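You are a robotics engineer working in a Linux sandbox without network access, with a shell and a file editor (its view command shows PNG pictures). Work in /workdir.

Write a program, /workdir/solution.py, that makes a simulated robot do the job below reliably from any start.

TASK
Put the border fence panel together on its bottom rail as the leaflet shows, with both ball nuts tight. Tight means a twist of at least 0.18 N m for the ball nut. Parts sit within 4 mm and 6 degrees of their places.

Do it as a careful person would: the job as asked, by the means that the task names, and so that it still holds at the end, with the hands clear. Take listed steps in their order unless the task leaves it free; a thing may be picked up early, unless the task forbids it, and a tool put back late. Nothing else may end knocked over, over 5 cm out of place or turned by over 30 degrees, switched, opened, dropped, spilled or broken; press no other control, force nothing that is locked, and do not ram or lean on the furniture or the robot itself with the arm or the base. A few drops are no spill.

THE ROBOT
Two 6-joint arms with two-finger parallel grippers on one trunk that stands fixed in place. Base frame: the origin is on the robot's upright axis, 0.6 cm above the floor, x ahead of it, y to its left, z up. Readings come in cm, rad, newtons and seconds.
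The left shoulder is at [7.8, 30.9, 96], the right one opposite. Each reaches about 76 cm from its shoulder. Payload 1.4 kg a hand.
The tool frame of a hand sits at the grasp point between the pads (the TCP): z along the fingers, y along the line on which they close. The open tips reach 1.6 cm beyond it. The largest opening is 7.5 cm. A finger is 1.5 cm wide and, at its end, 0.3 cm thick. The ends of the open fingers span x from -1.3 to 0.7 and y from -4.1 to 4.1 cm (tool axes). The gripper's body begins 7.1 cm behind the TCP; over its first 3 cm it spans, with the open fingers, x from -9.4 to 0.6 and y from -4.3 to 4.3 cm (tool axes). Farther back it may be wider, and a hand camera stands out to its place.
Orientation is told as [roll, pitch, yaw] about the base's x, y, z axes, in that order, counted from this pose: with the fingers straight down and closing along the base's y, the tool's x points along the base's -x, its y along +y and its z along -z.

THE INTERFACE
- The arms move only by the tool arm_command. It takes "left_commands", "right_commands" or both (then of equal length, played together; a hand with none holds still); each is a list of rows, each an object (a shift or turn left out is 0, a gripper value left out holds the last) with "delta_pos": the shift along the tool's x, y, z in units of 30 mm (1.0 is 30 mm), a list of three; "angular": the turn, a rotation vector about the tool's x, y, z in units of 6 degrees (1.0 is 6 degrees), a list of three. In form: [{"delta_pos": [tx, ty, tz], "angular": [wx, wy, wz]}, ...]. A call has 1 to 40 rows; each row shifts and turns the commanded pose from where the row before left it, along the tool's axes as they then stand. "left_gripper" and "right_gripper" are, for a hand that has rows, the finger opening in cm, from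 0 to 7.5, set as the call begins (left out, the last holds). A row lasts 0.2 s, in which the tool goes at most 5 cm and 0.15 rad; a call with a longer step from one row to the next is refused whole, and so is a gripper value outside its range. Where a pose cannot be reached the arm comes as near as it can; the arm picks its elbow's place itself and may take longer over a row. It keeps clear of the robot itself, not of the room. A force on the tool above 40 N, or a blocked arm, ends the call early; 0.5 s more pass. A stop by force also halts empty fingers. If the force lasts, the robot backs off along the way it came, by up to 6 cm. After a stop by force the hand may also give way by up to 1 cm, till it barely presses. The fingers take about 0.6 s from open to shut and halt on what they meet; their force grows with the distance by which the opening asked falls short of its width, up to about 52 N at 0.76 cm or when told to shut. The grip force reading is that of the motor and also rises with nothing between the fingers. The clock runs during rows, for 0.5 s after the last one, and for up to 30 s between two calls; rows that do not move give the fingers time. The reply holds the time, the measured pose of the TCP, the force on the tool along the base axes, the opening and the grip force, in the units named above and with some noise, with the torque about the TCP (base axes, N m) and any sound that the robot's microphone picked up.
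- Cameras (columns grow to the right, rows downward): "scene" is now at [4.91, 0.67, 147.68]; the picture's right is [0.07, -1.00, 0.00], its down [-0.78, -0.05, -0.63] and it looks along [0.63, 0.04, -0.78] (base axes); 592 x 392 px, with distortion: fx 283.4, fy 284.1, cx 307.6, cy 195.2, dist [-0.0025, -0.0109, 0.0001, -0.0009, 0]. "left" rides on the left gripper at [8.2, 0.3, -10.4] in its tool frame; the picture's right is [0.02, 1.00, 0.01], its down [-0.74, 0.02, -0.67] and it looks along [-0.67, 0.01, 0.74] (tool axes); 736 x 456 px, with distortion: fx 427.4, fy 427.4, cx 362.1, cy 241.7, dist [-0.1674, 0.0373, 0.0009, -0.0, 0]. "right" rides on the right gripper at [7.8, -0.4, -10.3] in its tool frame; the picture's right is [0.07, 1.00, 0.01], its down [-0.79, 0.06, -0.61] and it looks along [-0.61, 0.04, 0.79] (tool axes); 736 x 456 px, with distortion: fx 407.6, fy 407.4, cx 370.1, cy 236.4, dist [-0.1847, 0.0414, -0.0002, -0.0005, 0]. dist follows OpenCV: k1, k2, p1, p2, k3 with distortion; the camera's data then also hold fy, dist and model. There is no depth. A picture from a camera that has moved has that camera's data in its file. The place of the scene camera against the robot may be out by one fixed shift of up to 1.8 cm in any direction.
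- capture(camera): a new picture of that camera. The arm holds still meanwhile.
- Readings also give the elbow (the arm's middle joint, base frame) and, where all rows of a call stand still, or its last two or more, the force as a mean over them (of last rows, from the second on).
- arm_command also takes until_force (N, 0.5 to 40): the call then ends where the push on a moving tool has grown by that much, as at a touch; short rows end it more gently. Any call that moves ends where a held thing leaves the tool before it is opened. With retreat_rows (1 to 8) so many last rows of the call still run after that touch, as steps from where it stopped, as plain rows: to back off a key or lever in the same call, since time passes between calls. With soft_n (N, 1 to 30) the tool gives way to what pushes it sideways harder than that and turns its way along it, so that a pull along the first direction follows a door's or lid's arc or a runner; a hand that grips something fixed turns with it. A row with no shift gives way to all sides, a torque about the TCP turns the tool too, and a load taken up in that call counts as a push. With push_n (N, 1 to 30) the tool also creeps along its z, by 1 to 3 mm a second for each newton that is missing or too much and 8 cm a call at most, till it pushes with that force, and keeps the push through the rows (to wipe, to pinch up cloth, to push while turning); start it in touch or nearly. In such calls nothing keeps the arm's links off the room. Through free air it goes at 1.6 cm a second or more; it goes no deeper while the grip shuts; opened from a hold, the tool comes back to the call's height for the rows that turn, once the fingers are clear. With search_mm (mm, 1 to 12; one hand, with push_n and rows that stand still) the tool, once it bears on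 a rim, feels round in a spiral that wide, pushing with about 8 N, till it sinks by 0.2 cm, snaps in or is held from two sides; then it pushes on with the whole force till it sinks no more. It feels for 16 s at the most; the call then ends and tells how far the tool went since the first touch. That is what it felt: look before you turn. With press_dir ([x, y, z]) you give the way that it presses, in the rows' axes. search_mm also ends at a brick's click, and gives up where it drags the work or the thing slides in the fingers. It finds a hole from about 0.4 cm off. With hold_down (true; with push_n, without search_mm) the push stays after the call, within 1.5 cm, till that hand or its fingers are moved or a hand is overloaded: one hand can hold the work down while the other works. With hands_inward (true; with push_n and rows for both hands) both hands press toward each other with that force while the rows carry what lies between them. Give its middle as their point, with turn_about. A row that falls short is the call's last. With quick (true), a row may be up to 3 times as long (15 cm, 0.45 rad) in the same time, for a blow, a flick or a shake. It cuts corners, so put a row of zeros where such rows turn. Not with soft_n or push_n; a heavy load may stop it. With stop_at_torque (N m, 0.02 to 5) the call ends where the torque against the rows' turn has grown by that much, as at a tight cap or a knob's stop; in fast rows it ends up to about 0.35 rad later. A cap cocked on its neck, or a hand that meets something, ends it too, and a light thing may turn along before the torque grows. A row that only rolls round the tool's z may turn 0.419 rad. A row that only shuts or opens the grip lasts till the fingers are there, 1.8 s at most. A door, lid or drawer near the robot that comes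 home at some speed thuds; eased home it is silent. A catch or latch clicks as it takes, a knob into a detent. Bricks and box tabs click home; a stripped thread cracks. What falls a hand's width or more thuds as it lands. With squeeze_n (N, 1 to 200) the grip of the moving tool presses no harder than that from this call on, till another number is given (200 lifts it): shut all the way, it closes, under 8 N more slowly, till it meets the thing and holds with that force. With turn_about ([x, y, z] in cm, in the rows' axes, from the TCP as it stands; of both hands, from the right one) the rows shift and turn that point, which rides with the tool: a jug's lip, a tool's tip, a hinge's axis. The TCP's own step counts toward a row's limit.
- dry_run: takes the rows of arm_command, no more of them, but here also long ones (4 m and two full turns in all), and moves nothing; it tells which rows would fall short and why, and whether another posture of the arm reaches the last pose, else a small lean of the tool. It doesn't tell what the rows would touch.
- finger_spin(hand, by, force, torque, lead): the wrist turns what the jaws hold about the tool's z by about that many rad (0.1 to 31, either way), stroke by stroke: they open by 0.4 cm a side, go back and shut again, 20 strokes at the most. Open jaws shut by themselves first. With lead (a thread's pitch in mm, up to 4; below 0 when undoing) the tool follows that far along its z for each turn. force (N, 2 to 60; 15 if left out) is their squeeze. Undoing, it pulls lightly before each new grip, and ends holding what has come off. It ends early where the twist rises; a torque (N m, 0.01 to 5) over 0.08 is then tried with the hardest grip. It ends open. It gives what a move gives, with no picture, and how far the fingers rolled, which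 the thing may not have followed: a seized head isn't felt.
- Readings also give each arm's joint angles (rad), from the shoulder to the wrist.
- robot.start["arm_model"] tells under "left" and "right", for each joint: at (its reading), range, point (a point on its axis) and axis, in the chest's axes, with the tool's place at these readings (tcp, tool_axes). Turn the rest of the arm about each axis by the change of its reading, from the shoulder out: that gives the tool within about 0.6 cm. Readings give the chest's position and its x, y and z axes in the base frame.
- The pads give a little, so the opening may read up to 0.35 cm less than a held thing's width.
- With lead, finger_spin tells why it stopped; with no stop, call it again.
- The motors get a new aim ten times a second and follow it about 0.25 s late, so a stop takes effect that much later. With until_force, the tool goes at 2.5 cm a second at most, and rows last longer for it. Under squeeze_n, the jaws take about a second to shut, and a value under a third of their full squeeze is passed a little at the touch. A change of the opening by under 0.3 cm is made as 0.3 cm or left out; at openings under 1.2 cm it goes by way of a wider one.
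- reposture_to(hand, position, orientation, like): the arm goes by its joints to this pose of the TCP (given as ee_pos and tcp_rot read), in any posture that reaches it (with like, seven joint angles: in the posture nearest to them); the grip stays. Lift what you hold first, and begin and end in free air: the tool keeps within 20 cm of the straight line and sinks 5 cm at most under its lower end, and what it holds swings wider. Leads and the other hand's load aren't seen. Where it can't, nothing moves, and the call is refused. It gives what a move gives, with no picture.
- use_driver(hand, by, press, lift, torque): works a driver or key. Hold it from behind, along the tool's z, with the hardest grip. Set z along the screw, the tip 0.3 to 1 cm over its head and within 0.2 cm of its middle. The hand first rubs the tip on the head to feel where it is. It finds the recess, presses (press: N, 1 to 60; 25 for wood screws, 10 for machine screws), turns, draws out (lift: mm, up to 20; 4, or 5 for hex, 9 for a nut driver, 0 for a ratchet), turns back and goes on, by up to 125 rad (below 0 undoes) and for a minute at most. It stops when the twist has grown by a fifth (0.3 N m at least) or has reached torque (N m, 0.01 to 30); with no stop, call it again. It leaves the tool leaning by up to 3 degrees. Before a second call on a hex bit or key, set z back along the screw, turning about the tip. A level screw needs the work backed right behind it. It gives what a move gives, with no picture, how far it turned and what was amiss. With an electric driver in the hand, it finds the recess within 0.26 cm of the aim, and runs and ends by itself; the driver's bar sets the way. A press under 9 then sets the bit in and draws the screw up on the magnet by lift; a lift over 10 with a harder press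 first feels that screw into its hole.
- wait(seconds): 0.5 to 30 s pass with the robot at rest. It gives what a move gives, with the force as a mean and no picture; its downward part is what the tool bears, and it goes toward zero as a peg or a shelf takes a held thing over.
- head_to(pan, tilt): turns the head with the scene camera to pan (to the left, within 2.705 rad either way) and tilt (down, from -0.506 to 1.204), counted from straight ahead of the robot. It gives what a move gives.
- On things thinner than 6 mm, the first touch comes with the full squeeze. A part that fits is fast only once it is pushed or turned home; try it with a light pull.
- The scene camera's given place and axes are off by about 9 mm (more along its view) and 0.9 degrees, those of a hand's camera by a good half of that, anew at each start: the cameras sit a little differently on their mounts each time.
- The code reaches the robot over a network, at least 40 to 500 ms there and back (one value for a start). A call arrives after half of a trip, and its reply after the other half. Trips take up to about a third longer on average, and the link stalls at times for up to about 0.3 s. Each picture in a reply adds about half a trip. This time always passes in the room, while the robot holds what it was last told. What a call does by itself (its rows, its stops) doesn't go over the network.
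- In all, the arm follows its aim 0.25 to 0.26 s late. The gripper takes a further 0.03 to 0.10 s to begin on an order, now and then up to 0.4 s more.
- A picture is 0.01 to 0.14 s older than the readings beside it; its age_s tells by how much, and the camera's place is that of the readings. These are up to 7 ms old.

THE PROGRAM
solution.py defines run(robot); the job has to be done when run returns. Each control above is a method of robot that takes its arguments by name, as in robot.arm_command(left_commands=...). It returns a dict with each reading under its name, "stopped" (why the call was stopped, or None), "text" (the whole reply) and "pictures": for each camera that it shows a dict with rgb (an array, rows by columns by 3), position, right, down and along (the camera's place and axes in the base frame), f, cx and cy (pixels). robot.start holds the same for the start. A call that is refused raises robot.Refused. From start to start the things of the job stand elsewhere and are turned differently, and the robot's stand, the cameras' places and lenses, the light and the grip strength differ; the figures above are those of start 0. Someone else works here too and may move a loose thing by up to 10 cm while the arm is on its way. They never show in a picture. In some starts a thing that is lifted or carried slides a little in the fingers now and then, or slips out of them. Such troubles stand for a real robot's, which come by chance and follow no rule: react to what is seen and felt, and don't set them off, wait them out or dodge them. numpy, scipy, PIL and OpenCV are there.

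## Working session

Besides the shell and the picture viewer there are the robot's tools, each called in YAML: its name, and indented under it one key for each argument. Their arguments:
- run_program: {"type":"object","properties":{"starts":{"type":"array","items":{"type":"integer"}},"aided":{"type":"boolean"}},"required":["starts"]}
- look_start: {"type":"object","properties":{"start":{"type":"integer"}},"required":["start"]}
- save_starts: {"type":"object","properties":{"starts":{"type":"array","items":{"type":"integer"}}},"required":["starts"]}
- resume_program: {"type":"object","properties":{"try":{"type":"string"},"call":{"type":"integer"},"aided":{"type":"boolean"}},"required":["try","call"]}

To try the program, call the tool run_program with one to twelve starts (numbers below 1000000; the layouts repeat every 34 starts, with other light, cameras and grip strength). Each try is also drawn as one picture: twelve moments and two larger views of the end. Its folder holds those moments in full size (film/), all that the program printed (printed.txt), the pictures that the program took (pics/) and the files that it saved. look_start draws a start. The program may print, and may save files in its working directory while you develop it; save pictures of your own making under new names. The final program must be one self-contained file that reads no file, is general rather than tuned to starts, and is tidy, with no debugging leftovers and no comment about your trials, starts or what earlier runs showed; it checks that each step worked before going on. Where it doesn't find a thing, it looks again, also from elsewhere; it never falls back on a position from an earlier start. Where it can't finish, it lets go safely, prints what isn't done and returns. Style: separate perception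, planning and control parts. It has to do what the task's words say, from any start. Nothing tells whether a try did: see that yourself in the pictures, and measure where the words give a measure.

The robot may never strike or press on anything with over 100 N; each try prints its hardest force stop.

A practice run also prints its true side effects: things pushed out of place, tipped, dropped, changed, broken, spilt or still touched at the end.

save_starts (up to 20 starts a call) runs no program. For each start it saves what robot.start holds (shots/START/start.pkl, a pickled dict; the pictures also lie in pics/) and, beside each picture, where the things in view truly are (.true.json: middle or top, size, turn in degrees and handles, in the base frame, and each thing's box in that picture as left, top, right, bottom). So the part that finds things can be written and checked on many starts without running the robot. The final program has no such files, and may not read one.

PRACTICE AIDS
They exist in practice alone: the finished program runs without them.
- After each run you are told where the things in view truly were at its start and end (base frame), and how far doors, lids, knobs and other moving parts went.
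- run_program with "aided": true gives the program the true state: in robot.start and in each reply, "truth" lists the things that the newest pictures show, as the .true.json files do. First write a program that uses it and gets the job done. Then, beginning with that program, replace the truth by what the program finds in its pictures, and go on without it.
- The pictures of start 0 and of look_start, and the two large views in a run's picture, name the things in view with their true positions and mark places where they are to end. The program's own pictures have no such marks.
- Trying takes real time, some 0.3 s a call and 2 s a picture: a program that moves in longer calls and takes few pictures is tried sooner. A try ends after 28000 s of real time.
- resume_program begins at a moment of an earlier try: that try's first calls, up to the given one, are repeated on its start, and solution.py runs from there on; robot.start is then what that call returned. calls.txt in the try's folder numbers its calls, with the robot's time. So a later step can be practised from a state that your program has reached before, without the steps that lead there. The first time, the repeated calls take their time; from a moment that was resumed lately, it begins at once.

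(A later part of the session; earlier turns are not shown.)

```bash
cd /workdir/dev; cat src/70_skills.py
```

```text
# =============================================================================
# Control: skills
# =============================================================================

PARKED = np.array([0.9, -0.45, 0.15, 1.1, 0, 0])
ROUGH = (0.25, 0.25, 0.3, 0.03, 0.03, 0.03)
GRASPING = (0.13, 0.13, 0.13, 0.02, 0.02, 0.03)
MATING = (0.1, 0.1, 0.35, 0.02, 0.02, 0.035)
PLACING = (0.07, 0.07, 0.12, 0.03, 0.03, 0.025)
SLIP = (0.12, 0.01, 0.12, 0.004, 0.03, 0.004)
SETTLING = (0.1, 0.1, 0.2, 0.02, 0.02, 0.03)
NUDGE = (0.15, 0.15, 0.003, 0.0003, 0.0003, 0.01)
FULL_SQUEEZE, NUT_SQUEEZE = 200, 40
FIRM_TWIST = 0.25


def parked(arm):
    return PARKED * (SIDES[arm.name], 1, 1, 1, 1, 1)


def first_in_reach(arm, tools):
    """The index of the first of these poses that leaves the joints some room, or else of that which leaves most."""
    return arm.joint_room(arm.solve(tools)).clip(max=0.05).argmax()


class Hands:
    """What the two arms can do with a part."""

    def __init__(self, world, driver, eyes):
        self.world, self.driver, self.eyes = world, driver, eyes

    def park(self, arm):
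        if np.abs(parked(arm) - arm.joints).max() > 0.05:
            self.driver.travel(arm, parked(arm))

    def go(self, arm, joints, opening=None):
        """Travels to the joint angles, sending the other arm away if that is in the way."""
        other = self.world.other(arm)
        if np.isfinite(joints).all():
            (centres, radii), (others, sizes) = arm.spheres(joints, arm.opening), other.spheres(other.joints, other.opening)
            if (cdist(centres, others) - radii[:, None] - sizes).min() < 9:
                self.park(other)
        try:
            self.driver.travel(arm, joints, opening)
        except Setback:
            self.park(other)
            self.driver.travel(arm, joints, opening)

    def go_to_any(self, arm, views):
        """Takes the hand, wide open unless it holds something, to the first of the view points that it can get to."""
        for joints in views[:3]:
            with contextlib.suppress(Setback):
                self.driver.travel(arm, joints, None if arm.load else FULL_OPENING)
                return True
        return False

    def inspect(self, part, arm, anew=False):
        """Looks at a part, from new view points if asked or if need be. Tells whether it is where it is thought to be."""
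        for looker in (None, arm, self.world.other(arm))[anew:]:
            if not looker or self.go_to_any(looker, views_of_part(self.world, looker, part, (18, 34))):
                if self.eyes.look(looker or arm, part)[part]:
                    return True
            if part not in self.world.parts:
                return False
        self.world.lose(part)
        return False

    def has_load(self, arm):
        width = arm.load.kind.width * self.world.size
        return 0.6 * width < arm.opening < 1.45 * width

    def check_grip(self, arm):
        if not self.has_load(arm):
            raise Setback(f"the {arm.load.kind.name} is not in the fingers")
        if arm.opening < arm.load.clamped_at - 0.12:
            self.world.clamp(arm, arm.load)

    def is_known(self, part, arm):
        """Whether earlier views and the things round a part tell well enough where it is from the hand."""
        return part in self.world.parts and np.trace(self.world.doubt(part, arm, part.centre)) < 0.25 ** 2

    def reach_for(self, arm, part, hold, opening):
        """Brings the open fingers round a part."""
        driver = self.driver
        for _ in range(3):
            expected = part.centre
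            self.go(arm, arm.solve(standoff(part.kind, part.pose @ hold)), opening)
            seen = self.eyes.look(arm, part)[part]
            if not (seen or seen is None and self.is_known(part, arm)):
                if part in self.world.parts:
                    self.inspect(part, arm)
                raise Setback(f"the {part.kind.name} is not to be seen where it was")
            if norm(part.centre - expected) < 0.8:
                break
        grasp = part.pose @ hold
        driver.settle(arm, standoff(part.kind, grasp), arm.pose[:3, 3], ROUGH, 3)
        driver.glide(arm, grasp)
        if driver.settle(arm, grasp, apply(arm.pose, (0, 0, 1)), GRASPING, 4) > 5:
            driver.glide(arm, standoff(part.kind, grasp))
            part.upset(0.5)
            raise Setback(f"the fingers do not get round the {part.kind.name}")

    def pick(self, move):
        arm, part, driver = move.arm, move.part, self.driver
        self.reach_for(arm, part, move.hold, move.opening)
        source = Station(part.pose, lift_of(part.kind))
        driver.grip(arm, 0, squeeze_n=FULL_SQUEEZE)
        driver.relax(arm)
        self.world.seize(arm, part)
        self.check_grip(arm)
        if not self.lift(arm, source.rise):
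            self.let_go(arm, source, move.opening)
            raise Setback(f"the {part.kind.name} does not come up")
        self.check_grip(arm)
        part.loosen(SLIP, arm.pose)
        if not self.recognise_load(arm):
            driver.glide(arm, source.pose @ move.hold, 0.25, free=False, until_force=14)
            self.let_go(arm, source, move.opening)
            self.inspect(part, arm, anew=True)
            raise Setback(f"the {part.kind.name} does not sit in the fingers as it should")

    def recognise_load(self, arm):
        """Tells whether the hand's own camera, or else the other's, sees the load about where it is thought to be."""
        part, helper = arm.load, self.world.other(arm)
        seen = self.eyes.look(arm, part)[part]
        if seen is False and self.go_to_any(helper, views_of_part(self.world, helper, part, (18, 40))):
            return self.eyes.look(helper, part)[part]
        return seen is not False

    def lift(self, arm, rise):
        """Raises the load, by stages if it comes out of a hole in which it may jam. Tells whether it came."""
        start, heights = arm.pose, [rise]
        if arm.load.kind in BARS:
            rises = rise + np.array([2.4, 1.2, 0])
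            heights = [1.8, rises[first_in_reach(arm, shift(z=rises) @ start)]]
        for height in heights:
            self.driver.glide(arm, shift(z=height) @ start, free=height >= rise)
            if arm.pose[2, 3] - start[2, 3] < 0.85 * height - 1.1:
                self.driver.glide(arm, start, free=False)
                return False
        return True

    def shove(self, move):
        """Slides a part along the bench, with the fingertips behind it."""
        arm, part, driver = move.arm, move.part, self.driver
        run = np.r_[(move.target.pose - part.pose)[:2, 3], 0]
        self.reach_for(arm, part, move.hold, move.opening)
        if norm(part.point() + run - move.target.pose[:3, 3]) > 1:
            raise Setback(f"the {part.kind.name} has been moved")
        end = shift(*run) @ part.pose @ move.hold
        reaches = np.arange(-norm(run), 2 * RAKE_GAP + 0.3, 0.35)
        tools = shift(*np.outer(unit(run), np.r_[reaches[0], reaches]) - 0.3 * UP[:, None]) @ end
        driver.press(arm, tools, apply(arm.pose, (0, 0, FINGERTIP)), -1.5 * UP)
        part.local = inverse(part.parent.pose) @ shift(*run) @ part.pose
        part.upset(0.8)
        driver.glide(arm, end)
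        driver.glide(arm, standoff(part.kind, end))
        if not self.inspect(part, arm):
            raise Setback(f"the {part.kind.name} did not come along")

    def aim(self, mates, axes, height):
        """The tool pose that holds the carried part, with these axes against the rail, so high above where it mates."""
        part = mates[0].part
        place = pose((self.world.rail.pose @ axes)[:3, :3])
        points, targets = np.array([mate.point for mate in mates]), np.array([mate.there for mate in mates])
        if len(mates) > 1:
            run = targets[-1] - targets[0]
            place = turn(Z, wrap(np.arctan2(run[1], run[0]) - heading(place), np.pi)) @ place
        place[:3, 3] = targets.mean(axis=0) + height * UP - apply(place, points.mean(axis=0) * self.world.size)
        return place @ inverse(part.local)

    def watch(self, watcher, things):
        """Looks at the load and at what it goes onto. Tells whether the load may be where it is thought to be."""
        seen = self.eyes.look(watcher, *things)
        if not set(things) <= set(self.world.parts):
            raise Setback("a fitted part has left its place")
        return seen[self.world.load] is not False

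    def confirm(self, arm, mates, limit):
        """Looks at the mates, with the other hand too if need be, till their gaps are well known."""
        things = dict.fromkeys([mate.base for mate in mates] + [arm.load])
        helper, watcher, is_seen = self.world.other(arm), arm, self.watch(arm, things)
        if self.world.has_close_view(helper, mates[0].here + 0.5 * UP, [arm.load]):
            watcher, is_seen = helper, self.watch(helper, things)
        for _ in range(1 + len(mates)):
            worst = max(mates, key=lambda mate: mate.doubt)
            if is_seen and worst.doubt < limit or not self.go_to_any(helper, views_of_mate(self.world, helper, worst)):
                break
            watcher, is_seen = helper, self.watch(helper, things)
        return watcher, things

    def engage(self, arm, mates, axes):
        """Lowers the load till its mates have entered each other.
        A bar that is pressed deep into its hole swings in the fingers, and so seems to stand a little beside it."""
        driver, part = self.driver, arm.load
        span = max(abs(mate.point[0]) for mate in mates)
        tolerances = np.minimum(MATING, (1, 1, 1, 1, 1, 0.12 / (span + 1)))
        is_watched, (entry, play) = part.kind not in BARS, (0.1, 0.45) if part.kind is NUT else (0.4, 0.9)

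        def middle():
            return np.mean([mate.here for mate in mates], axis=0)

        def is_in():
            self.check_grip(arm)
            if is_watched:
                part.loosen(SLIP, arm.pose)
                self.watch(watcher, things)
            gaps = np.array([mate.here - mate.there for mate in mates])
            log('   depth', *gaps, (arm.command - arm.joints - driver.trails[arm].lead(arm.joints, 0)) * 1e3)
            depth = -gaps[:, Z].max()
            return depth > entry and norm(gaps[:, :2]).max() < play + np.clip(depth - 1, 0, 0.6) * (part.kind in BARS)

        for attempt in range(4):
            if attempt or is_watched or mates[0].doubt > 0.13:
                driver.glide(arm, self.aim(mates, axes, 0.9))
                watcher, things = self.confirm(arm, mates, 0.1 / (1 + attempt))
                log('doubt', mates[0].doubt, rel_truth(part))
            if attempt and part.kind in (PLAIN, TWISTED) and norm((middle() - mates[0].there)[:2]) > 1.5:
                raise Setback(f"the {part.kind.name} has missed its shoe")
            if part.kind is POST:
                diagonal = self.world.rail.pose[:3, :2] @ (np.sign(mates[0].base_point[0]), -(-1) ** attempt) / 2 ** 0.5
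                tools = corner_first(self.aim(mates, axes, 0), mates[0].there, diagonal)
                driver.glide(arm, tools[0])
                driver.settle(arm, tools[0], middle(), tolerances, 5)
                driver.press(arm, tools, middle(), np.outer(np.arange(len(tools)) > 6, 1.5 * diagonal)
                             - np.outer(np.arange(len(tools)) > 2, 2 * UP))
            else:
                driver.settle(arm, self.aim(mates, axes, 0.6), middle(), tolerances, 5)
                driver.glide(arm, self.aim(mates, axes, -0.7), 0.3, free=False)
            if is_in():
                return
            tool = self.aim(mates, axes, -0.4)
            driver.press(arm, spiral(tool, middle(), 0.35, 0.3 / (span + 6)), middle(), -2.5 * UP)
            if is_in():
                return
            part.loosen(SLIP, arm.pose)
            self.world.rail.loosen(NUDGE)
        raise Setback(f"the {part.kind.name} does not go in")

    def let_go(self, arm, station, opening):
        part = arm.load
        self.driver.relax(arm)
        part.seat = station.seat
        part.ride_on(self.world.rail if part.seat else self.world.table)
        self.driver.grip(arm, max(opening, arm.opening + 1.0))
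        if part.kind is SHOE or not part.seat:
            part.come_to_rest(station.pose)
        part.loosen(SETTLING)
        if part.seat:
            self.world.rail.loosen(NUDGE)
        self.driver.glide(arm, standoff(part.kind, arm.pose), 1.0)

    def bring(self, arm, tool):
        self.go(arm, arm.solve(tool))
        self.check_grip(arm)
        arm.load.loosen(SLIP, arm.pose)

    def set_down(self, arm, station):
        driver, part = self.driver, arm.load

        def tool(height):
            return shift(z=height) @ station.pose @ inverse(part.local)

        self.bring(arm, tool(station.rise))
        self.eyes.look(arm, part)
        driver.glide(arm, tool(0.6))
        driver.settle(arm, tool(0.5), part.centre, (0.4, 0.4, 0.25, 0.02, 0.02, 0.08), 4)
        driver.press(arm, tool(np.linspace(0.4, -0.1, 5)), part.centre, -0.5 * UP)

    def give_up_load(self, arm):
        """Puts the load aside or, if there is no room for that, lowers it onto whatever is below."""
        move = MovePlanner(self.world, arm.load).plan([])
        if move:
            self.set_down(arm, move.target)
        else:
            way = arm.solve(shift(z=-np.arange(0, arm.load.centre[Z] - self.world.bench, 0.5)) @ arm.pose)
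            self.driver.follow(arm, way[np.logical_and.accumulate(arm.joint_room(way) > -0.02)], free=False, until_force=8)
        self.let_go(arm, Station(arm.load.pose, 0), 0)

    def hover_over_hole(self, arm, mates, axes):
        """Holds a shoe just over its hole."""
        for _ in range(3):
            self.driver.glide(arm, self.aim(mates, axes, 0.8))
            self.confirm(arm, mates, 0.08)
            if self.driver.settle(arm, self.aim(mates, axes, 0.15), mates[0].here, PLACING) < 2.5:
                return
            arm.load.upset(0.5)
            arm.upset(0.5)
        raise Setback("the picket shoe does not come over its hole")

    def fit(self, arm, station):
        """Takes the load to its seat."""
        driver, part, seat = self.driver, arm.load, station.seat
        stages = stages_of(self.world, part, seat, station.pose)
        axes = inverse(self.world.rail.pose) @ station.pose
        heights = (4.0, 3.3) * (part.kind in BARS) + (2.5, 2.1, 1.7, 1.3)
        approaches = np.array([self.aim(stages[0], axes, height) for height in heights])
        self.bring(arm, approaches[first_in_reach(arm, approaches)])
        part.haunts.append(station.pose)
        if seat.kind in BARS:
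            self.confirm(arm, stages[0], 0.1)
        if seat.kind is SHOE:
            self.hover_over_hole(arm, stages[0], axes)
            return
        for mates in stages:
            self.engage(arm, mates, axes)
        if seat.kind is NUT:
            self.park(self.world.other(arm))
            driver.press(arm, swung(arm.pose, part.point(), UP, FIRST_TURNS), part.point(), -2 * UP)
        else:
            depth = self.world.on_rail(seat.x, seat.z)[2, 3] - mates[0].there[2]
            driver.glide(arm, self.aim(mates, axes, depth - 0.3), 0.4, free=False)

    def put(self, move):
        arm, part, seat = move.arm, move.part, move.target.seat
        if seat:
            self.fit(arm, move.target)
        else:
            self.set_down(arm, move.target)
        self.check_grip(arm)
        self.let_go(arm, move.target, move.opening)
        if not self.inspect(part, arm):
            raise Setback(f"the {part.kind.name} is not where it was put")
        log('PUT', part.kind.name, seat and (seat.x, round(seat.misfit(part), 2)), rel_truth(part))
        if seat and seat.misfit(part) > 1 and self.inspect(part, self.world.other(arm), anew=True) and seat.misfit(part) > 1:
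            part.seat = None
            raise Setback(f"the {part.kind.name} does not sit right")

    def turn_nut(self, nut, stroke, sense, rows):
        """Makes one stroke, clockwise for a sense of 1, and feels after so many rows whether the nut stands firm.
        Gives the twist (N m) that it met at the end."""
        driver, arm, turned = self.driver, stroke.arm, 0
        way = arm.solve(shift(*nut.point(z=BALL_HEIGHT)) @ stroke.tools[::sense])
        way = way[arm.joint_room(way) > 0]
        if len(way) < 3 or not driver.follow(arm, way[norm(way - arm.joints).argmin()::-1]):
            raise Setback("the hand cannot swing round the ball nut")
        driver.grip(arm, 0, squeeze_n=NUT_SQUEEZE)
        for piece in np.array_split(way, len(way) // rows + 1):
            is_holding = arm.opening > 0.8 * NUT.width * nut.size and driver.follow(arm, piece, free=False)
            if not is_holding or sense * arm.moment[Z] > FIRM_TWIST + 0.1:
                break
            turned += STROKE_STEP * len(piece)
        strained = arm.moment[Z]
        driver.grip(arm, STROKE_OPENING)
        nut.correct([0, 0, -sense * THREAD_LEAD * turned, 0, 0, 0])
        nut.loosen([0.05, 0.05, 0.05, 0.01, 0.01, 0])
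        log('   stroke %.2f' % turned, strained, arm.moment[Z], 'h %.2f' % nut.seat.height_of(nut), rel_truth(nut))
        return sense * (strained - arm.moment[Z])

    def tighten(self, nut):
        """Runs a nut down its stud till it stands firm twice, with a twist well over the one asked for."""
        stroke, twists, firm = plan_stroke(self.world, nut), [], 0
        if not stroke:
            raise Setback("no hand can turn the ball nut")
        arm, heights = stroke.arm, [nut.seat.height_of(nut)]
        per_round = int(20 / (STROKE_STEP * len(stroke.tools))) + 1
        self.park(self.world.other(arm))
        self.reach_for(arm, nut, inverse(nut.pose) @ shift(*nut.point(z=BALL_HEIGHT)) @ stroke.entry, STROKE_OPENING)
        while firm < 2 and (len(heights) <= per_round or heights[-1] < heights[-1 - per_round] - 0.1):
            rows = 3 if firm or heights[-1] < 0.1 else 7 if heights[-1] < 0.35 else MOST_ROWS
            twists.append(self.turn_nut(nut, stroke, 1, rows))
            firm = sum(twist > FIRM_TWIST for twist in twists[-3:])
            self.eyes.glance(arm, self.world.rail, *self.world.of_kind(TOP_RAIL), nut)
            heights.append(nut.seat.height_of(nut))
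        nut.is_tight = firm == 2 and heights[-1] < 0.3
        if firm == 2 and not nut.is_tight:
            for _ in heights:
                self.turn_nut(nut, stroke, -1, MOST_ROWS)
            nut.seat = None
        self.leave_nut(arm, nut, stroke)
        if not nut.is_tight:
            self.inspect(nut, arm)
            raise Setback("the ball nut does not come tight")

    def leave_nut(self, arm, nut, stroke):
        ball = shift(*nut.point(z=BALL_HEIGHT))
        way = arm.solve(ball @ stroke.tools)
        first, last = (np.nanargmin(norm(way - joints)) for joints in (arm.joints, arm.solve(ball @ stroke.entry)))
        self.driver.follow(arm, way[np.linspace(first, last, abs(first - last) + 1).astype(int)])
        self.driver.glide(arm, standoff(NUT, arm.pose), 1.0)
```

```bash
cd /workdir/dev; cat src/80_job.py; cat hooks.py; cat e7.py
```

```text
# =============================================================================
# Control: the job
# =============================================================================

MOST_SETBACKS_IN_ALL = 40
TROUBLES = (Setback, ArithmeticError, LookupError, ValueError)


class Job:
    def __init__(self, robot):
        self.robot, self.world = robot, World()
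        self.part, self.bound_for, self.tries_in_grip = None, (), 0
        self.setbacks, self.idle_steps, self.may_skip = 0, 0, False

    def start_afresh(self):
        """Forgets all but what the arms were last told."""
        start, former, self.world = self.robot.start, self.world.arms, World()
        for name in SIDES:
            arm = self.world.arms[name] = Arm(self.world, name, start, start["pictures"][name])
            arm.command = former.get(name, arm).command
        self.driver = Driver(self.robot, self.world)
        self.eyes = Eyes(self.robot, self.world, self.driver)
        self.hands = Hands(self.world, self.driver, self.eyes)
        self.driver.call("wait", seconds=0.5)

    def get_bearings(self):
        """Draws the arms in and aside, and finds the fixtures, turning the head if it must."""
        for arm in self.world.arms.values():
            drawn_in = np.r_[arm.joints[0], PARKED[1:]]
            self.driver.follow(arm, np.r_[np.linspace(arm.joints, drawn_in, 8), np.linspace(drawn_in, parked(arm), 14)])
        self.driver.call("wait", seconds=0.5)
        pan, tilt = self.robot.start["head pan, tilt"]
        for aside in (0.3, -0.3, 0):
            scene = self.eyes.overview()
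            if not self.world.missing(*FIXTURES):
                return scene
            self.driver.call("head_to", pan=pan + aside, tilt=tilt)
            self.world.head = None
        raise Setback("the bottom rail, the boards and the leaflet are not all to be seen")

    def calibrate(self, arm):
        """Learns the errors of an arm and its camera from views of the rail and of its own fingers."""
        world = self.world
        self.hands.park(world.other(arm))
        self.eyes.glance(arm, arm)
        for distances in ((28, 38), (20, 30), (18, 28)):
            last = unit(arm.camera.pose[:3, 3] - world.rail.centre)
            views = views_of_part(world, arm, world.rail, distances, lambda way: (way @ last < 0.88) & (way[:, 2] > 0.55))
            if self.hands.go_to_any(arm, views):
                self.eyes.glance(arm, world.rail, arm)

    def search(self, scene, most_views):
        """Looks round with the hands, and in between with the head, till the kit is complete."""
        world = self.world
        search, vain_views = Search(world, scene, world.clue), 0
        for _ in range(most_views):
            if not world.missing(*LOOSE_KINDS):
                break
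            vain_views += not world.unsure
            if vain_views % 5 == 2 or len(world.of_kind(*BARS)) < 6 and vain_views < 2:
                self.overlook()
                vain_views += 1
            arm, views = search.next_views()
            if self.hands.go_to_any(arm, views):
                self.eyes.look(arm)
                search.note_view(arm)
            else:
                self.hands.park(world.other(arm))
        world.clue = None

    def overlook(self):
        for arm in self.world.arms.values():
            self.hands.park(arm)
        return self.eyes.overview()

    def has_rail_moved(self):
        before = self.world.rail.centre
        self.overlook()
        return norm(self.world.rail.centre - before) > 0.5

    def prepare(self):
        self.start_afresh()
        scene = self.get_bearings()
        for arm in self.world.arms.values():
            self.calibrate(arm)
        if self.has_rail_moved():
            raise Setback("the bottom rail was moved while the arms took their bearings from it")
        self.attempt(functools.partial(self.search, scene, 25))
        return True

    def recover(self):
        """After a setback: lets an empty hand open, and takes the hands up from the work.
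        If a hand has missed the bottom rail, either that or the hand is not where it was thought to be."""
        part = self.world.load
        if part and self.hands.has_load(part.parent):
            self.driver.glide(part.parent, shift(z=2) @ part.parent.pose)
        elif part:
            self.world.lose(part)
            self.driver.grip(part.parent, part.kind.width + 1.5)
            self.driver.glide(part.parent, standoff(part.kind, part.parent.pose))
        arm, self.eyes.puzzled_arm = self.eyes.puzzled_arm, None
        if arm and not self.has_rail_moved():
            arm.foot.loosen(FOOT_SPREAD)
            self.calibrate(arm)

    def take_stock(self):
        """Looks for what has been moved or lost, and notes what has been found in its seat."""
        world = self.world
        self.eyes.overview()
        if world.clue is not None:
            self.search(self.overlook(), 12)
        for part, seat in itertools.product(world.parts, open_seats(world)):
            if part.is_loose and part.kind is seat.kind and part.certainty == SURE and seat.misfit(part) < 0.8:
                part.seat = seat
                part.ride_on(world.rail)

    def look_again(self):
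        """With no move in sight: searches for what is missing, and has a new look at what is wanted next."""
        world = self.world
        self.search(self.overlook(), 15)
        for part in world.of_kind(*(seat.kind for seat in ready_steps(world)[0])):
            if part.is_loose and part in world.parts:
                self.hands.inspect(part, world.nearest_arm(part.centre), anew=True)

    def carry_out(self, move):
        log('MOVE' + ' SHOVE' * move.is_shove, move.part.kind.name, move.arm.name, move.part.centre, 'cost %.1f' % move.cost, 'hold', move.hold[:3, 3], 'tilt %.0f' % (np.arccos(-move.hold[2, 2]) / DEG), 'open %.1f' % move.opening, move.target.seat.x if move.target.seat else move.target.pose[:3, 3])
        self.part, self.bound_for = move.part, move.seats
        self.tries_in_grip = (self.tries_in_grip + 1) * move.part.is_held
        move.part.setbacks += 0.25 * (not move.target.seat)
        if move.part.is_held:
            self.hands.put(move)
        elif move.is_shove:
            self.hands.shove(move)
        else:
            self.hands.pick(move)

    def move_for_load(self):
        """A small part that will not go on is put down, to be taken in a new grip."""
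        world, part = self.world, self.world.load
        needs_new_grip = part.kind in SMALL_KINDS and self.tries_in_grip >= 2
        seats = [seat for seat in self.bound_for if is_ready(world, seat) and part.setbacks < MOST_SETBACKS]
        return needs_new_grip and MovePlanner(world, part).plan([]) or seat_or_put_aside(world, seats, part)

    def step(self):
        """Does what is due next. Tells whether anything is left that can be done."""
        world, self.part = self.world, None
        if world.load:
            move = self.move_for_load()
        else:
            self.take_stock()
            self.part = next(iter(slack_nuts(world)), None)
            if self.part and self.part.setbacks < MOST_SETBACKS:
                self.hands.tighten(self.part)
                return True
            if not open_seats(world):
                return not self.passes_inspection()
            self.may_skip |= self.idle_steps > 1
            move = next_move(world, self.may_skip)
        self.idle_steps = 0 if move else self.idle_steps + 1
        if move:
            self.carry_out(move)
        elif not world.load:
            self.look_again()
        return self.idle_steps < 4

    def passes_inspection(self):
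        """Looks at the finished panel with both hands. Tells whether every part is still in its seat."""
        for arm in self.world.arms.values():
            self.hands.park(self.world.other(arm))
            if self.hands.go_to_any(arm, views_of_part(self.world, arm, self.world.of_kind(TOP_RAIL)[0], (26, 40))):
                self.eyes.look(arm)
        return not open_seats(self.world)

    def attempt(self, action):
        """Gives what the action gives, or None after a setback, from which it recovers."""
        try:
            return action()
        except TROUBLES as setback:
            print(f"Setback: {setback}.")
            log('SETBACK', setback if isinstance(setback, Setback) else __import__('traceback').format_exc())
            self.setbacks += 1
            if self.part:
                self.part.setbacks += 1
            with contextlib.suppress(*TROUBLES):
                self.recover()
        return None

    def work(self):
        if any(self.attempt(self.prepare) for _ in range(3)):
            while self.setbacks < MOST_SETBACKS_IN_ALL and self.attempt(self.step) is not False:
                pass

    def stand_clear(self):
        """Puts down what is still held, and takes the arms away."""
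        if self.world.load:
            self.attempt(functools.partial(self.hands.give_up_load, self.world.load.parent))
        for arm in 2 * list(self.world.arms.values()):
            self.attempt(functools.partial(self.hands.park, arm))

    def report(self):
        undone = [f"the {seat.kind.name} at {seat.x:+.0f} cm is not in place" for seat in open_seats(self.world)]
        undone += [f"the ball nut at {nut.seat.x:+.0f} cm is not tight" for nut in slack_nuts(self.world)]
        print(f"Not done: {'; '.join(undone)}." if undone else "The panel is together and both ball nuts are tight.")


def run(robot):
    job = Job(robot)
    try:
        job.work()
    finally:
        job.stand_clear()
        job.report()
# dev hooks: logging, overlays, checkpoints. Exec'd inside the solution's namespace.
import pickle,time,os,copy
np.set_printoptions(precision=2,suppress=True,linewidth=200)
exec(open('/workdir/dev/draw.py').read());exec(open('/workdir/dev/lay.py').read())
class H: calls=0;t=0;n=0;truth=[];labels={};world=None;shot=None;verbose=False;t0=time.time();pic=None;cam=None;reply=None
def log(*a):
    if '/runs/' not in os.getcwd(): return print(*a)
    with open('log.txt','a') as f: print('[%d %.0f]'%(H.calls,H.t),*a,file=f)
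ALLK={k.name:k for k in list(globals().values()) if isinstance(k,Kind)}
ALLS=[s for st in LEAFLET_STEPS for s in st]
class Pk(pickle.Pickler):
    def persistent_id(s,o):
        if isinstance(o,Kind): return o.name
        if isinstance(o,Spy): return '@robot'
        if isinstance(o,Seat): return ALLS.index(o)
        if isinstance(o,Picture): return ('@pic',o.meta)
class Upk(pickle.Unpickler):
    def persistent_load(s,i):
        if isinstance(i,int): return ALLS[i]
        if isinstance(i,tuple): m=dict(i[1]);m['rgb']=np.zeros(m['shape'],np.uint8);return Picture(m)
        return getattr(H,'robot',None) if i=='@robot' else ALLK[i]
def dump(o,f):
    with open(f,'wb') as h: Pk(h).dump(o)
def migrate(w):
    for a in w.arms.values():
        if len(a.errors)==5:
            at=a.slot.start+24;C=np.insert(np.insert(w.covariance,[at]*6,0,0),[at]*6,0,1);C[at:at+6,at:at+6]=np.eye(6)*.03**2;w.covariance=C;a.errors=np.insert(a.errors,4,0,0)
            for m in w.members:
                if m.slot.start>a.slot.start: m.slot=slice(m.slot.start+6,m.slot.stop+6)
            a.slot=slice(a.slot.start,a.slot.stop+6)
def undump(f):
    o=Upk(open(f,'rb')).load();w=o.get('world') if isinstance(o,dict) else getattr(o[0],'world',None) if isinstance(o,tuple) else None
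    if w: migrate(w)
    return o
_pi=Picture.__init__
def _pinit(s,shot): _pi(s,shot);s.meta={k:v for k,v in shot.items() if k!='rgb'};s.meta['shape']=shot['rgb'].shape
Picture.__init__=_pinit
def flush_overlay():
    if H.pic is not None and H.world is not None:
        im=overlay(H.world,H.pic,H.cam,labels=H.labels,zoom=1 if H.pic.rgb.shape[1]>700 else 2)
        cv2.imwrite('p%03d_%d%s.jpg'%(H.n-1,H.calls,H.name[0]),im,[1,92])
        inn=''
        if H.name!='scene' and H.world.rail and getattr(H,'rel',None) is not None: inn='d%.2f/%.2f'%(norm((inverse(H.world.rail.pose)@H.world.arms[H.name].pose)[:3,3]-H.rel[0]),H.rel[1])
        log('pic',H.n-1,H.name,inn,' '.join('%s%s:%s'%('' if v[0] else '!',k.kind.name.replace('picket ','').replace('bud ','').replace('ball ','').replace('end ','')[:2] if hasattr(k,'kind') else 'hand',v[1]) for k,v in H.labels.items() if k in H.world.members))
    H.pic=None;H.labels={}
class Spy:
    def __init__(s,r): s.r=r;s.start=r.start;s.Refused=r.Refused;H.robot=s;H.truth=r.start.get('truth') or []
    def __getattr__(s,name):
        def f(**kw):
            flush_overlay();H.calls+=1
            try: r=getattr(s.r,name)(**kw)
            except s.Refused as e: log('REFUSED',e);raise
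            H.t=r.get('time',H.t);H.reply=r
            if r.get('truth'): H.truth=r['truth']
            if name=='capture':
                sh=r['pictures'][kw['camera']];H.name=kw['camera'];os.makedirs('raw',exist_ok=True);H.rel=None
                if H.name!='scene' and H.world and H.world.rail: a=H.world.arms[H.name];H.rel=(inverse(H.world.rail.pose)@a.pose)[:3,3],np.trace(H.world.doubt(a,H.world.rail,a.pose[:3,3]))**.5
                dump(dict(meta={k:v for k,v in sh.items() if k!='rgb'},png=cv2.imencode('.jpg',sh['rgb'],[1,97,cv2.IMWRITE_JPEG_SAMPLING_FACTOR,cv2.IMWRITE_JPEG_SAMPLING_FACTOR_444])[1],world=H.world,truth=H.truth,cam=kw['camera']),'raw/%03d.pkl'%H.n);H.n+=1
            else:
                extra=[l for l in r['text'].split('head pan')[-1].split('\n')[1:] if l.strip() and not l.strip().startswith(('truth','stops so'))]
                extra+=[l for l in r['text'].split('\n') if 'out of reach' in l]
                if r.get('stopped') or extra: log('!!',name,r.get('stopped'),' | '.join(extra)[:400])
            return r
        return f
_m=World.match
def _match(s,picture,camera,thing,*a,**k):
    f=_m(s,picture,camera,thing,*a,**k);H.pic,H.cam,H.world=picture,camera,s
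    if f: H.labels[thing]=(False,'%.2f/%.0f'%(f.support,f.surprise));f.thing=thing
    return f
World.match=_match
_a=World.accept
def _accept(s,f): _a(s,f);H.labels[f.thing]=(True,'%.2f/%.0f'%(f.support,f.surprise))
World.accept=_accept
_s=Driver.settle
def _settle(s,arm,tool,point,tol,*a,**k):
    c=H.calls;rid=apply(inverse(arm.pose),point);e0=apply(tool,rid)-point;r=_s(s,arm,tool,point,tol,*a,**k)
    log('   settle',H.calls-c,'%.2f'%r,e0,'->',apply(tool,rid)-apply(arm.pose,rid),'F',arm.force);return r
Driver.settle=_settle
_p=Driver.play
def _play(s,arm,*a,**k):
    r=_p(s,arm,*a,**k)
    with open('joints.txt','a') as f: print(H.calls,'%.1f'%H.t,arm.name,arm.load.kind.name.replace(' ','_') if arm.load else '-',arm.opening,*['%.4f'%x for x in np.r_[arm.joints,arm.command-arm.joints,s.trails[arm].ways,arm.force,arm.moment]],file=f)
    return r
Driver.play=_play
def true_of(part):
    c=[t for t in H.truth if t['name']==part.kind.name]
    return min(c,key=lambda t:norm(np.array(t['centre'])-part.centre),default=None)
def rel_truth(part):
    t,r=true_of(part),true_of(part.world.rail)
    if not t or not r: return 'no truth'
    yaw=wrap(r['yaw']*DEG+QUARTER,np.pi)-QUARTER;R=shift(*r['centre'][:2],r['foot_top_z'][0])@turn(Z,yaw);k=r['size'][0]/32
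    return 'true %s yaw %.0f tilt %s | believed %s yaw %.1f lean %.1f'%(apply(inverse(R),t['centre'])/k,wrap(t['yaw']*DEG-yaw,QUARTER)/DEG,t['tilt'],apply(inverse(part.world.rail.pose),part.centre)/part.world.size,wrap(heading(part.pose)-heading(part.world.rail.pose),QUARTER)/DEG,lean(part.pose)/DEG)
def checkpoint(obj,tag):
    flush_overlay();dump((obj,H.calls,H.n),'ck_%d.pkl'%H.calls);log('CHECKPOINT',tag,'real %.0fs'%(time.time()-H.t0))
def restore(f):
    obj,H.calls,H.n=undump(f)
    for p in obj.world.parts:
        if p.seat: p.seat=next(s for s in ALLS if s.kind is p.kind and s.x==p.seat.x)
    obj.may_skip=getattr(obj,"may_skip",False);obj.world.has_seen_pickets=True;return obj

def audit(w,tr):
    r=[t for t in tr if t['name']=='bottom rail'][0];yaw=wrap(r['yaw']*DEG+QUARTER,np.pi)-QUARTER
    T=shift(*r['centre'][:2],r['foot_top_z'][0])@turn(Z,yaw)@inverse(w.rail.pose);out=[];used=set();worst=0
    for t in tr:
        p=min(w.of_kind(BOTTOM_RAIL,*LOOSE_KINDS),key=lambda p:norm(apply(T,p.centre)-t['centre']));dd=norm(apply(T,p.centre)-t['centre'])
        if dd>2: out.append('MISS %s %s'%(t['name'],np.round(t['centre'][:2])));continue
        used.add(p);worst=max(worst,dd);dy=wrap(heading(T@p.pose)-t['yaw']*DEG,p.kind.period)/DEG
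        if p.kind.name!=t['name']: out.append('%s as %s'%(t['name'],p.kind.name+'?'*(2-p.certainty)))
        elif abs(lean(p.pose)/DEG-t['tilt'])>6 or abs(dy)>8 or p.certainty<2: out.append('%s%s lean %.0f/%s dyaw %.0f'%(t['name'],'?'*(2-p.certainty),lean(p.pose)/DEG,t['tilt'],dy))
    out+=['+%s%s%s %.0f'%(p.kind.name.split()[-1],'?'*(2-p.certainty),p.centre[:2].round(),lean(p.pose)/DEG) for p in w.parts if p not in used and p.kind not in FIXTURES]
    return 'k %.3f/%.3f worst %.1f; '%(w.size,r['size'][0]/32,worst)+'; '.join(out)
def start_no(): return int(os.getcwd().split('start')[-1].split('_')[0])
import traceback
def run(robot):
    robot=Spy(robot);stop=ARGS[0];most=int(ARGS[1])
    if len(ARGS)>2:
        j=restore('/workdir/runs/'+[a for a in ARGS[2].split(',') if 'start%d/'%start_no() in a][0]);H.world=j.world
        for k,v in dict(part=None,bound_for=(),idle_steps=0).items(): j.__dict__.setdefault(k,v)
        j.setbacks=0
        if len(ARGS)>3: exec(ARGS[3],dict(globals(),j=j,w=j.world))
    else:
        j=Job(robot);H.world=j.world
        if not any(j.attempt(j.prepare) for _ in range(3)): return
        H.world=j.world;checkpoint(j,'prepared')
        if start_no()%34<22: log('AUDIT',audit(j.world,saved_truth(start_no()%34)))
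    w=j.world
    try:
      while not (open_seats(w) and stop in open_seats(w)[0].kind.name) and j.setbacks<most and j.idle_steps<3 and j.attempt(j.step) is not False:
        checkpoint(j,'')
      checkpoint(j,'end')
      j.stand_clear()
      if stop=='none': j.report()
    except Exception: log(traceback.format_exc())
    flush_overlay()
```

```bash
cd /workdir/dev; cat src/20_outline.py; cat k3.py; cat m3.py
```

```text
# =============================================================================
# Perception: fitting an outline to a picture
# =============================================================================

EDGE_NOISE = 0.6
OUTLINE_BIAS = 0.25
EDGE_DIRECTIONS = 12


class Picture:
    """A camera picture with its lens distortion taken out."""
    _maps, shows_rail = {}, False

    def __init__(self, shot):
        rows, columns = shot["rgb"].shape[:2]
        border = np.array((70, 30) if abs(shot["dist"][0]) > 0.05 else (0, 0))
        self.focal = shot["f"]
        axes = Rotation.from_matrix(np.array([shot["right"], shot["down"], shot["along"]]).T).as_matrix()
        self.told_pose = pose(axes, shot["position"])
        self.centre = border + (shot["cx"], shot["cy"])
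        key = (shot["f"], shot["cx"], shot["cy"])
        if key not in self._maps:
            lens = np.array([[shot["f"], 0, shot["cx"]], [0, shot["fy"], shot["cy"]], [0, 0, 1]])
            ideal = np.array([[self.focal, 0, self.centre[0]], [0, self.focal, self.centre[1]], [0, 0, 1]])
            size = (int(columns + 2 * border[0]), int(rows + 2 * border[1]))
            u, v = cv2.initUndistortRectifyMap(lens, np.array(shot["dist"], float), None, ideal, size, cv2.CV_32FC1)
            self._maps[key] = u, v, (u > 3) & (u < columns - 4) & (v > 3) & (v < rows - 4)
        u, v, self.valid = self._maps[key]
        self.rgb = cv2.remap(np.asarray(shot["rgb"], np.float32), u, v, cv2.INTER_CUBIC,
                             borderMode=cv2.BORDER_REPLICATE).clip(0, 255)

    def project(self, points):
        return self.focal * points[..., :2] / np.maximum(points[..., 2:], 0.5) + self.centre

    def shows(self, points):
        column, row = np.round(self.project(points)).astype(int).T
        rows, columns = self.valid.shape
        inside = (points[:, 2] > 2) & (row > 2) & (row < rows - 3) & (column > 2) & (column < columns - 3)
        return inside & self.valid[row * inside, column * inside]

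    def sample(self, pixels, image=None):
        return cv2.remap(self.rgb if image is None else image, pixels.astype(np.float32), None,
                         cv2.INTER_LINEAR, borderMode=cv2.BORDER_REPLICATE)

    def edge_maps(self, low, high):
        """For a window, how clearly an edge of each direction runs through each pixel."""
        patch = cv2.GaussianBlur(self.rgb[low[1]:high[1], low[0]:high[0]], (0, 0), 1.1)
        dx, dy = cv2.Sobel(patch, -1, 1, 0) / 8, cv2.Sobel(patch, -1, 0, 1) / 8
        xx, yy, xy = (dx * dx).mean(axis=2), (dy * dy).mean(axis=2), (dx * dy).mean(axis=2)
        strength = np.sqrt(xx + yy)
        ridge = strength / (cv2.dilate(strength, np.ones((3, 3))) + 1e-3)
        strength = ridge ** 2 * np.maximum(strength - 0.5, 0) / (strength + 1.5)
        doubled = np.arctan2(2 * xy, xx - yy)
        angles = np.arange(EDGE_DIRECTIONS, dtype=np.float32) * np.float32(2 * np.pi / EDGE_DIRECTIONS)
        return strength * np.maximum(np.cos(doubled - angles[:, None, None]), 0) ** 2

    def find_edges(self, pixels, normals, reach):
        """Distance along each normal to the likeliest edge, and whether there is one."""
        steps = np.arange(-reach - 1.5, reach + 1.6, 0.5)
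        line = pixels[:, None] + normals[:, None] * steps[:, None]
        tangents = normals[:, None, ::-1] * (-1, 1)
        profile = sum(self.sample(line + offset * tangents) for offset in (-1.5, -0.5, 0.5, 1.5)) / 4
        light = (profile / 100) ** 2.2
        slope = light[:, 4:] + light[:, 3:-1] - light[:, 1:-3] - light[:, :-4]
        size = norm(slope)
        contrast = norm(profile[:, 5:-1] - profile[:, 1:-5]) / np.sqrt(3)
        peak = (size[:, 1:-1] >= size[:, 2:]) & (size[:, 1:-1] > size[:, :-2]) & (contrast > 2.5)
        steps = steps[3:-3]
        darker_inside = np.where(slope[:, 1:-1].sum(axis=2) > 0, 1, 0.7)
        merit = peak * darker_inside * contrast / (contrast + 12) * np.exp(-0.5 * (steps / reach) ** 2)
        best, each = merit.argmax(axis=1), np.arange(len(pixels))
        before, at, after = (size[each, best + k] for k in range(3))
        distance = steps[best] + 0.25 * (before - after) / np.minimum(before - 2 * at + after, -1e-9)
        found = peak[each, best]
        return np.where(found, distance, 0), found * np.clip((contrast[each, best] - 2) / 4, 0, 1)


def slab_crossings(origin, points, slabs, margin=0.0):
    """Where the rays from origin to the points enter and leave each solid; 1 is at the point."""
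    speed = ((points - origin) @ SLAB_NORMALS.T)[:, None]
    speed = np.where(np.abs(speed) < 1e-9, 1e-9, speed)
    start = SLAB_NORMALS @ origin
    one, other = (slabs[:, 0] - margin - start) / speed, (slabs[:, 1] + margin - start) / speed
    return np.minimum(one, other).max(axis=2), np.maximum(one, other).min(axis=2)


def emphasis(normals):
    """Weights for outline points by which the few at the ends of a slender thing count for more."""
    leverage = (normals @ np.linalg.inv(normals.T @ normals + np.eye(2)) * normals).sum(axis=1)
    weights = 1 / len(normals) + 0.3 * leverage
    return weights / weights.sum()


class Screen:
    """What may stand between a camera and the thing it looks at, in the camera's axes."""

    def __init__(self, solids=(), spheres=None):
        self.solids = [(inverse(frame), slabs, margin) for frame, slabs, margin in solids]
        self.spheres = np.zeros((0, 4)) if spheres is None else spheres

    def hides(self, points):
        hidden = np.zeros(len(points), bool)
        for to_local, slabs, margin in self.solids:
            enter, leave = slab_crossings(to_local[:3, 3], apply(to_local, points), slabs, margin)
            hidden |= ((enter < leave) & (enter < 1) & (leave > 0)).any(axis=1)
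        centres, radii = self.spheres[:, :3], self.spheres[:, 3]
        along = np.clip(points @ centres.T / (norm(points) ** 2)[:, None], 0, 1)
        return hidden | (norm(along[..., None] * points[:, None] - centres) < radii).any(axis=1)


@dataclass
class Fit:
    """A fitted outline: evidence on [twist, log size] in information form, and its quality."""
    change: np.ndarray
    information: np.ndarray
    pull: np.ndarray
    support: float
    surprise: float
    shown: float
    rows: np.ndarray = None
    floor: np.ndarray = None

    @property
    def merit(self):
        return self.support - 0.004 * self.surprise


class OutlineFitter:
    """Finds a shape in a picture near a predicted pose, within that pose's covariance."""

    def __init__(self, picture, shape, frame, size, covariance, screen):
        self.picture, self.shape, self.frame, self.size, self.screen = picture, shape, frame, size, screen
        spread, axes = np.linalg.eigh(covariance)
        self.root = axes * np.sqrt(np.maximum(spread, 1e-14))
        self.spacing, self.shown = 4.0, 0.0

    def placed(self, change):
        return self.frame @ from_twist(change), self.size * np.exp(change[6])

    def outline(self, change):
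        """Visible outline points in the shape's own axes, and their picture normals."""
        shape, (frame, size) = self.shape, self.placed(change)
        eye = inverse(frame)[:3, 3] / size
        facing = np.einsum("eij,ej->ei", shape.normals, unit(eye - shape.ends[:, 0]))
        edges = np.flatnonzero(np.where(shape.is_rim, facing[:, 0] > 0.25, facing.prod(axis=1) < 0))
        ends = self.picture.project(apply(frame, shape.ends[edges] * size))
        lengths = np.minimum(norm(ends[:, 1] - ends[:, 0]), 900) * np.where(shape.is_rim[edges], 1.5, 1) + 1e-6
        self.spacing = np.clip(lengths.sum() / 90, 1.2, 4.0)
        marks = np.r_[0, np.cumsum(lengths)]
        stations = np.arange(self.spacing / 2, marks[-1], self.spacing)
        index = np.searchsorted(marks, stations) - 1
        edges, length = edges[index], lengths[index]
        share = 0.5 + ((stations - marks[index]) / length - 0.5) * np.where(length > 6, 1 - 3 / length, 1)
        start, run = shape.ends[edges, 0], shape.ends[edges, 1] - shape.ends[edges, 0]
        points = start + share[:, None] * run
        rim = shape.is_rim[edges]
        outward = np.where(rim[:, None], shape.normals[edges, 1], shape.normals[edges].sum(axis=1))
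        plane = unit(np.cross(run, start - eye))
        plane *= np.sign((plane * outward).sum(axis=1))[:, None]
        beside = points + plane * (1.5 * norm(points - eye) / self.picture.focal)[:, None]
        enter, leave = slab_crossings(eye, beside, shape.slabs)
        crossed = (enter < leave) & (np.arange(len(shape.slabs)) != shape.owner[edges, None])
        keep = ~(crossed & ((enter < 1) | ~(rim[:, None] | shape.is_motley))).any(axis=1)
        seen = apply(frame, points * size)
        whole = keep.sum()
        keep &= self.picture.shows(seen)
        keep[keep] = ~self.screen.hides(seen[keep])
        self.shown = keep.sum() / max(whole, 1)
        return points[keep], unit((plane[keep] @ frame[:3, :3].T)[:, :2])

    def flow(self, change, points):
        """Pixels of the points, and how they move with the whitened unknowns."""
        frame, size = self.placed(change)
        points = points * size
        seen = apply(frame, points)
        lens = np.zeros((len(points), 2, 3))
        lens[:, 0, 0] = lens[:, 1, 1] = 1
        lens[:, :, 2] = -seen[:, :2] / seen[:, 2:]
        slide = (lens * (self.picture.focal / seen[:, 2, None, None])) @ frame[:3, :3]
        rates = np.concatenate([slide, np.cross(points[:, None], slide), slide @ points[..., None]], axis=2)
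        return self.picture.project(seen), rates @ self.root

    def coarse_guesses(self, points, normals):
        """Random search over the covariance, on edge maps that get sharper each round."""
        some = np.searchsorted(np.cumsum(emphasis(normals)), np.linspace(0.005, 0.995, min(90, len(points))))
        normals = normals[some]
        pixels, rates = self.flow(np.zeros(7), points[some])
        _, spread, ways = np.linalg.svd(np.einsum("ni,nik->nk", normals, rates), full_matrices=False)
        spread /= np.sqrt(len(some))
        if spread[0] < 0.8:
            return [np.zeros(7)]
        margin = 4 * norm(rates).max() + 8
        limit = np.array(self.picture.valid.shape[::-1])
        low = np.clip(pixels.min(axis=0) - margin, 0, limit - 8).astype(int)
        high = np.clip(pixels.max(axis=0) + margin, low + 8, limit).astype(int)
        maps = np.pad(self.picture.edge_maps(low, high), ((0, 0), (1, 1), (1, 1)))
        direction = np.round(np.arctan2(normals[:, 1], normals[:, 0]) / np.pi * EDGE_DIRECTIONS).astype(int)
        flat_rates = rates.reshape(-1, 7).T.astype(np.float32)

        def cells(blur):
            return np.prod(np.maximum(1, 3.5 * spread / (blur + 0.7)))

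        blur = next((b for b in (0, 1, 2, 3, 4, 6) if cells(b) < 5000), 8)
        random = np.random.default_rng(0)
        guesses = random.normal(0, 1.3, (int(np.clip(4 * cells(blur), 200, 30000)), 7)) * (spread > 0.3 * blur + 0.2)
        while True:
            wide = np.array([cv2.dilate(m, np.ones((2 * blur + 1,) * 2)) for m in maps])
            moved = ((guesses @ ways).astype(np.float32) @ flat_rates).reshape(len(guesses), -1, 2)
            spots = (moved + (pixels - low + 1.5).astype(np.float32)).astype(np.int32)
            merit = wide[direction % EDGE_DIRECTIONS, spots[..., 1].clip(0, wide.shape[1] - 1),
                         spots[..., 0].clip(0, wide.shape[2] - 1)].mean(axis=1) - 0.003 * norm(guesses) ** 2
            guesses = guesses[np.argsort(-merit)[:100]]
            if blur == 0:
                break
            stir = np.minimum(0.5 * (blur + 0.5) / (spread + 1e-9), 0.7) * (spread > 0.2)
            guesses = np.r_[guesses, np.repeat(guesses, 25, axis=0) + random.normal(0, 1, (2500, 7)) * stir]
            blur //= 2
        distinct = []
        for guess in guesses:
            if all(norm((guess - other) * spread) > 2.5 for other in distinct):
                distinct.append(guess)
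        return [guess @ ways for guess in distinct[:3]]

    def refine(self, whitened):
        """Robust Gauss-Newton steps on the distances between outline and picture edges."""
        unknowns = np.r_[whitened, 0]
        for step, reach in enumerate((4, 3, 2.5, 2, 2)):
            change = self.root @ unknowns[:7]
            if step in (0, 2):
                points, normals = self.outline(change)
                if len(points) < 12:
                    return None
            pixels, rates = self.flow(change, points)
            rates = np.c_[np.einsum("ni,nik->nk", normals, rates), np.full(len(points), OUTLINE_BIAS)]
            distance, trust = self.picture.find_edges(pixels, normals, reach)
            target = distance + rates @ unknowns
            for _ in range(4):
                miss = target - rates @ unknowns
                weight = trust / (1 + (miss / (0.4 * reach)) ** 2) ** 2 * self.spacing / (4 * EDGE_NOISE ** 2)
                information, pull = (rates.T * weight) @ rates, (rates.T * weight) @ target
                unknowns = np.linalg.solve(information + np.eye(8), pull)
        support = emphasis(normals) @ (trust * np.exp(-0.5 * ((target - rates @ unknowns) / 0.7) ** 4))
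        via_bias = information[:7, 7] / (information[7, 7] + 1)
        information, pull = information[:7, :7] - np.outer(via_bias, information[7, :7]), pull[:7] - via_bias * pull[7]
        unroot = np.linalg.inv(self.root)
        return Fit(self.root @ unknowns[:7], unroot.T @ information @ unroot, unroot.T @ pull,
                   support, unknowns @ unknowns, self.shown)

    def promise(self):
        """The information on the twist that a picture from here would give."""
        points, normals = self.outline(np.zeros(7))
        if len(points) < 25:
            return np.zeros((6, 6))
        rates = np.einsum("ni,nik->nk", normals, self.flow(np.zeros(7), points)[1]) @ np.linalg.inv(self.root)
        rates = (rates - rates.mean(axis=0))[:, :6]
        return rates.T @ rates * self.spacing / (8 * EDGE_NOISE ** 2)

    def fit(self):
        """The best fit, or None where too little of the shape is in view."""
        points, normals = self.outline(np.zeros(7))
        if len(points) < 20:
            return None
        fits = [self.refine(guess) for guess in self.coarse_guesses(points, normals)]
        return max(filter(None, fits), key=lambda fit: fit.merit, default=None)
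from sol import *
import sys
def load(run,n):
    H.labels={};r=undump('/workdir/runs/%s/raw/%03d.pkl'%(run,n));w=r['world'];return w,w.arms.get(r['cam']),Picture(dict(r['meta'],rgb=cv2.imdecode(r['png'],1))),r
# replay single pictures through Eyes: m3.py run kindword n..
from k3 import *
class D: 
    def rest(s,a): pass
def replay(run,n,w=None,want=None):
    w0,a,pic,r=load(run,n);w=w0;w.has_seen_pickets=True
    e=Eyes(None,w,D());e.capture=lambda name:pic;e.follow_fixtures=lambda s:False
    if a: seen=e.look(a,*(want(w) if want else []))
    else: seen=e.overview()
    return w,r,seen
if __name__=='__main__':
  for n in map(int,sys.argv[3:]):
    t=time.time();w,r,seen=replay(sys.argv[1],n,want=(lambda w:[p for p in w.parts if sys.argv[2][:-1] in p.kind.name and not p.seat and p.certainty]) if sys.argv[2][-1]=='!' else None);k=sys.argv[2].rstrip('!')
    print(n,r['cam'],'%.1fs'%(time.time()-t),[(p.centre.round(1).tolist(),int(lean(p.pose)/DEG),int(wrap(heading(p.pose),p.kind.period)/DEG),p.certainty,H.labels.get(p,(0,0))[1]) for p in w.parts if k in p.kind.name and not p.seat],[(t['centre'],t['tilt'],t['yaw']) for t in r['truth'] if k in t['name'] and t['tilt']>2])
```

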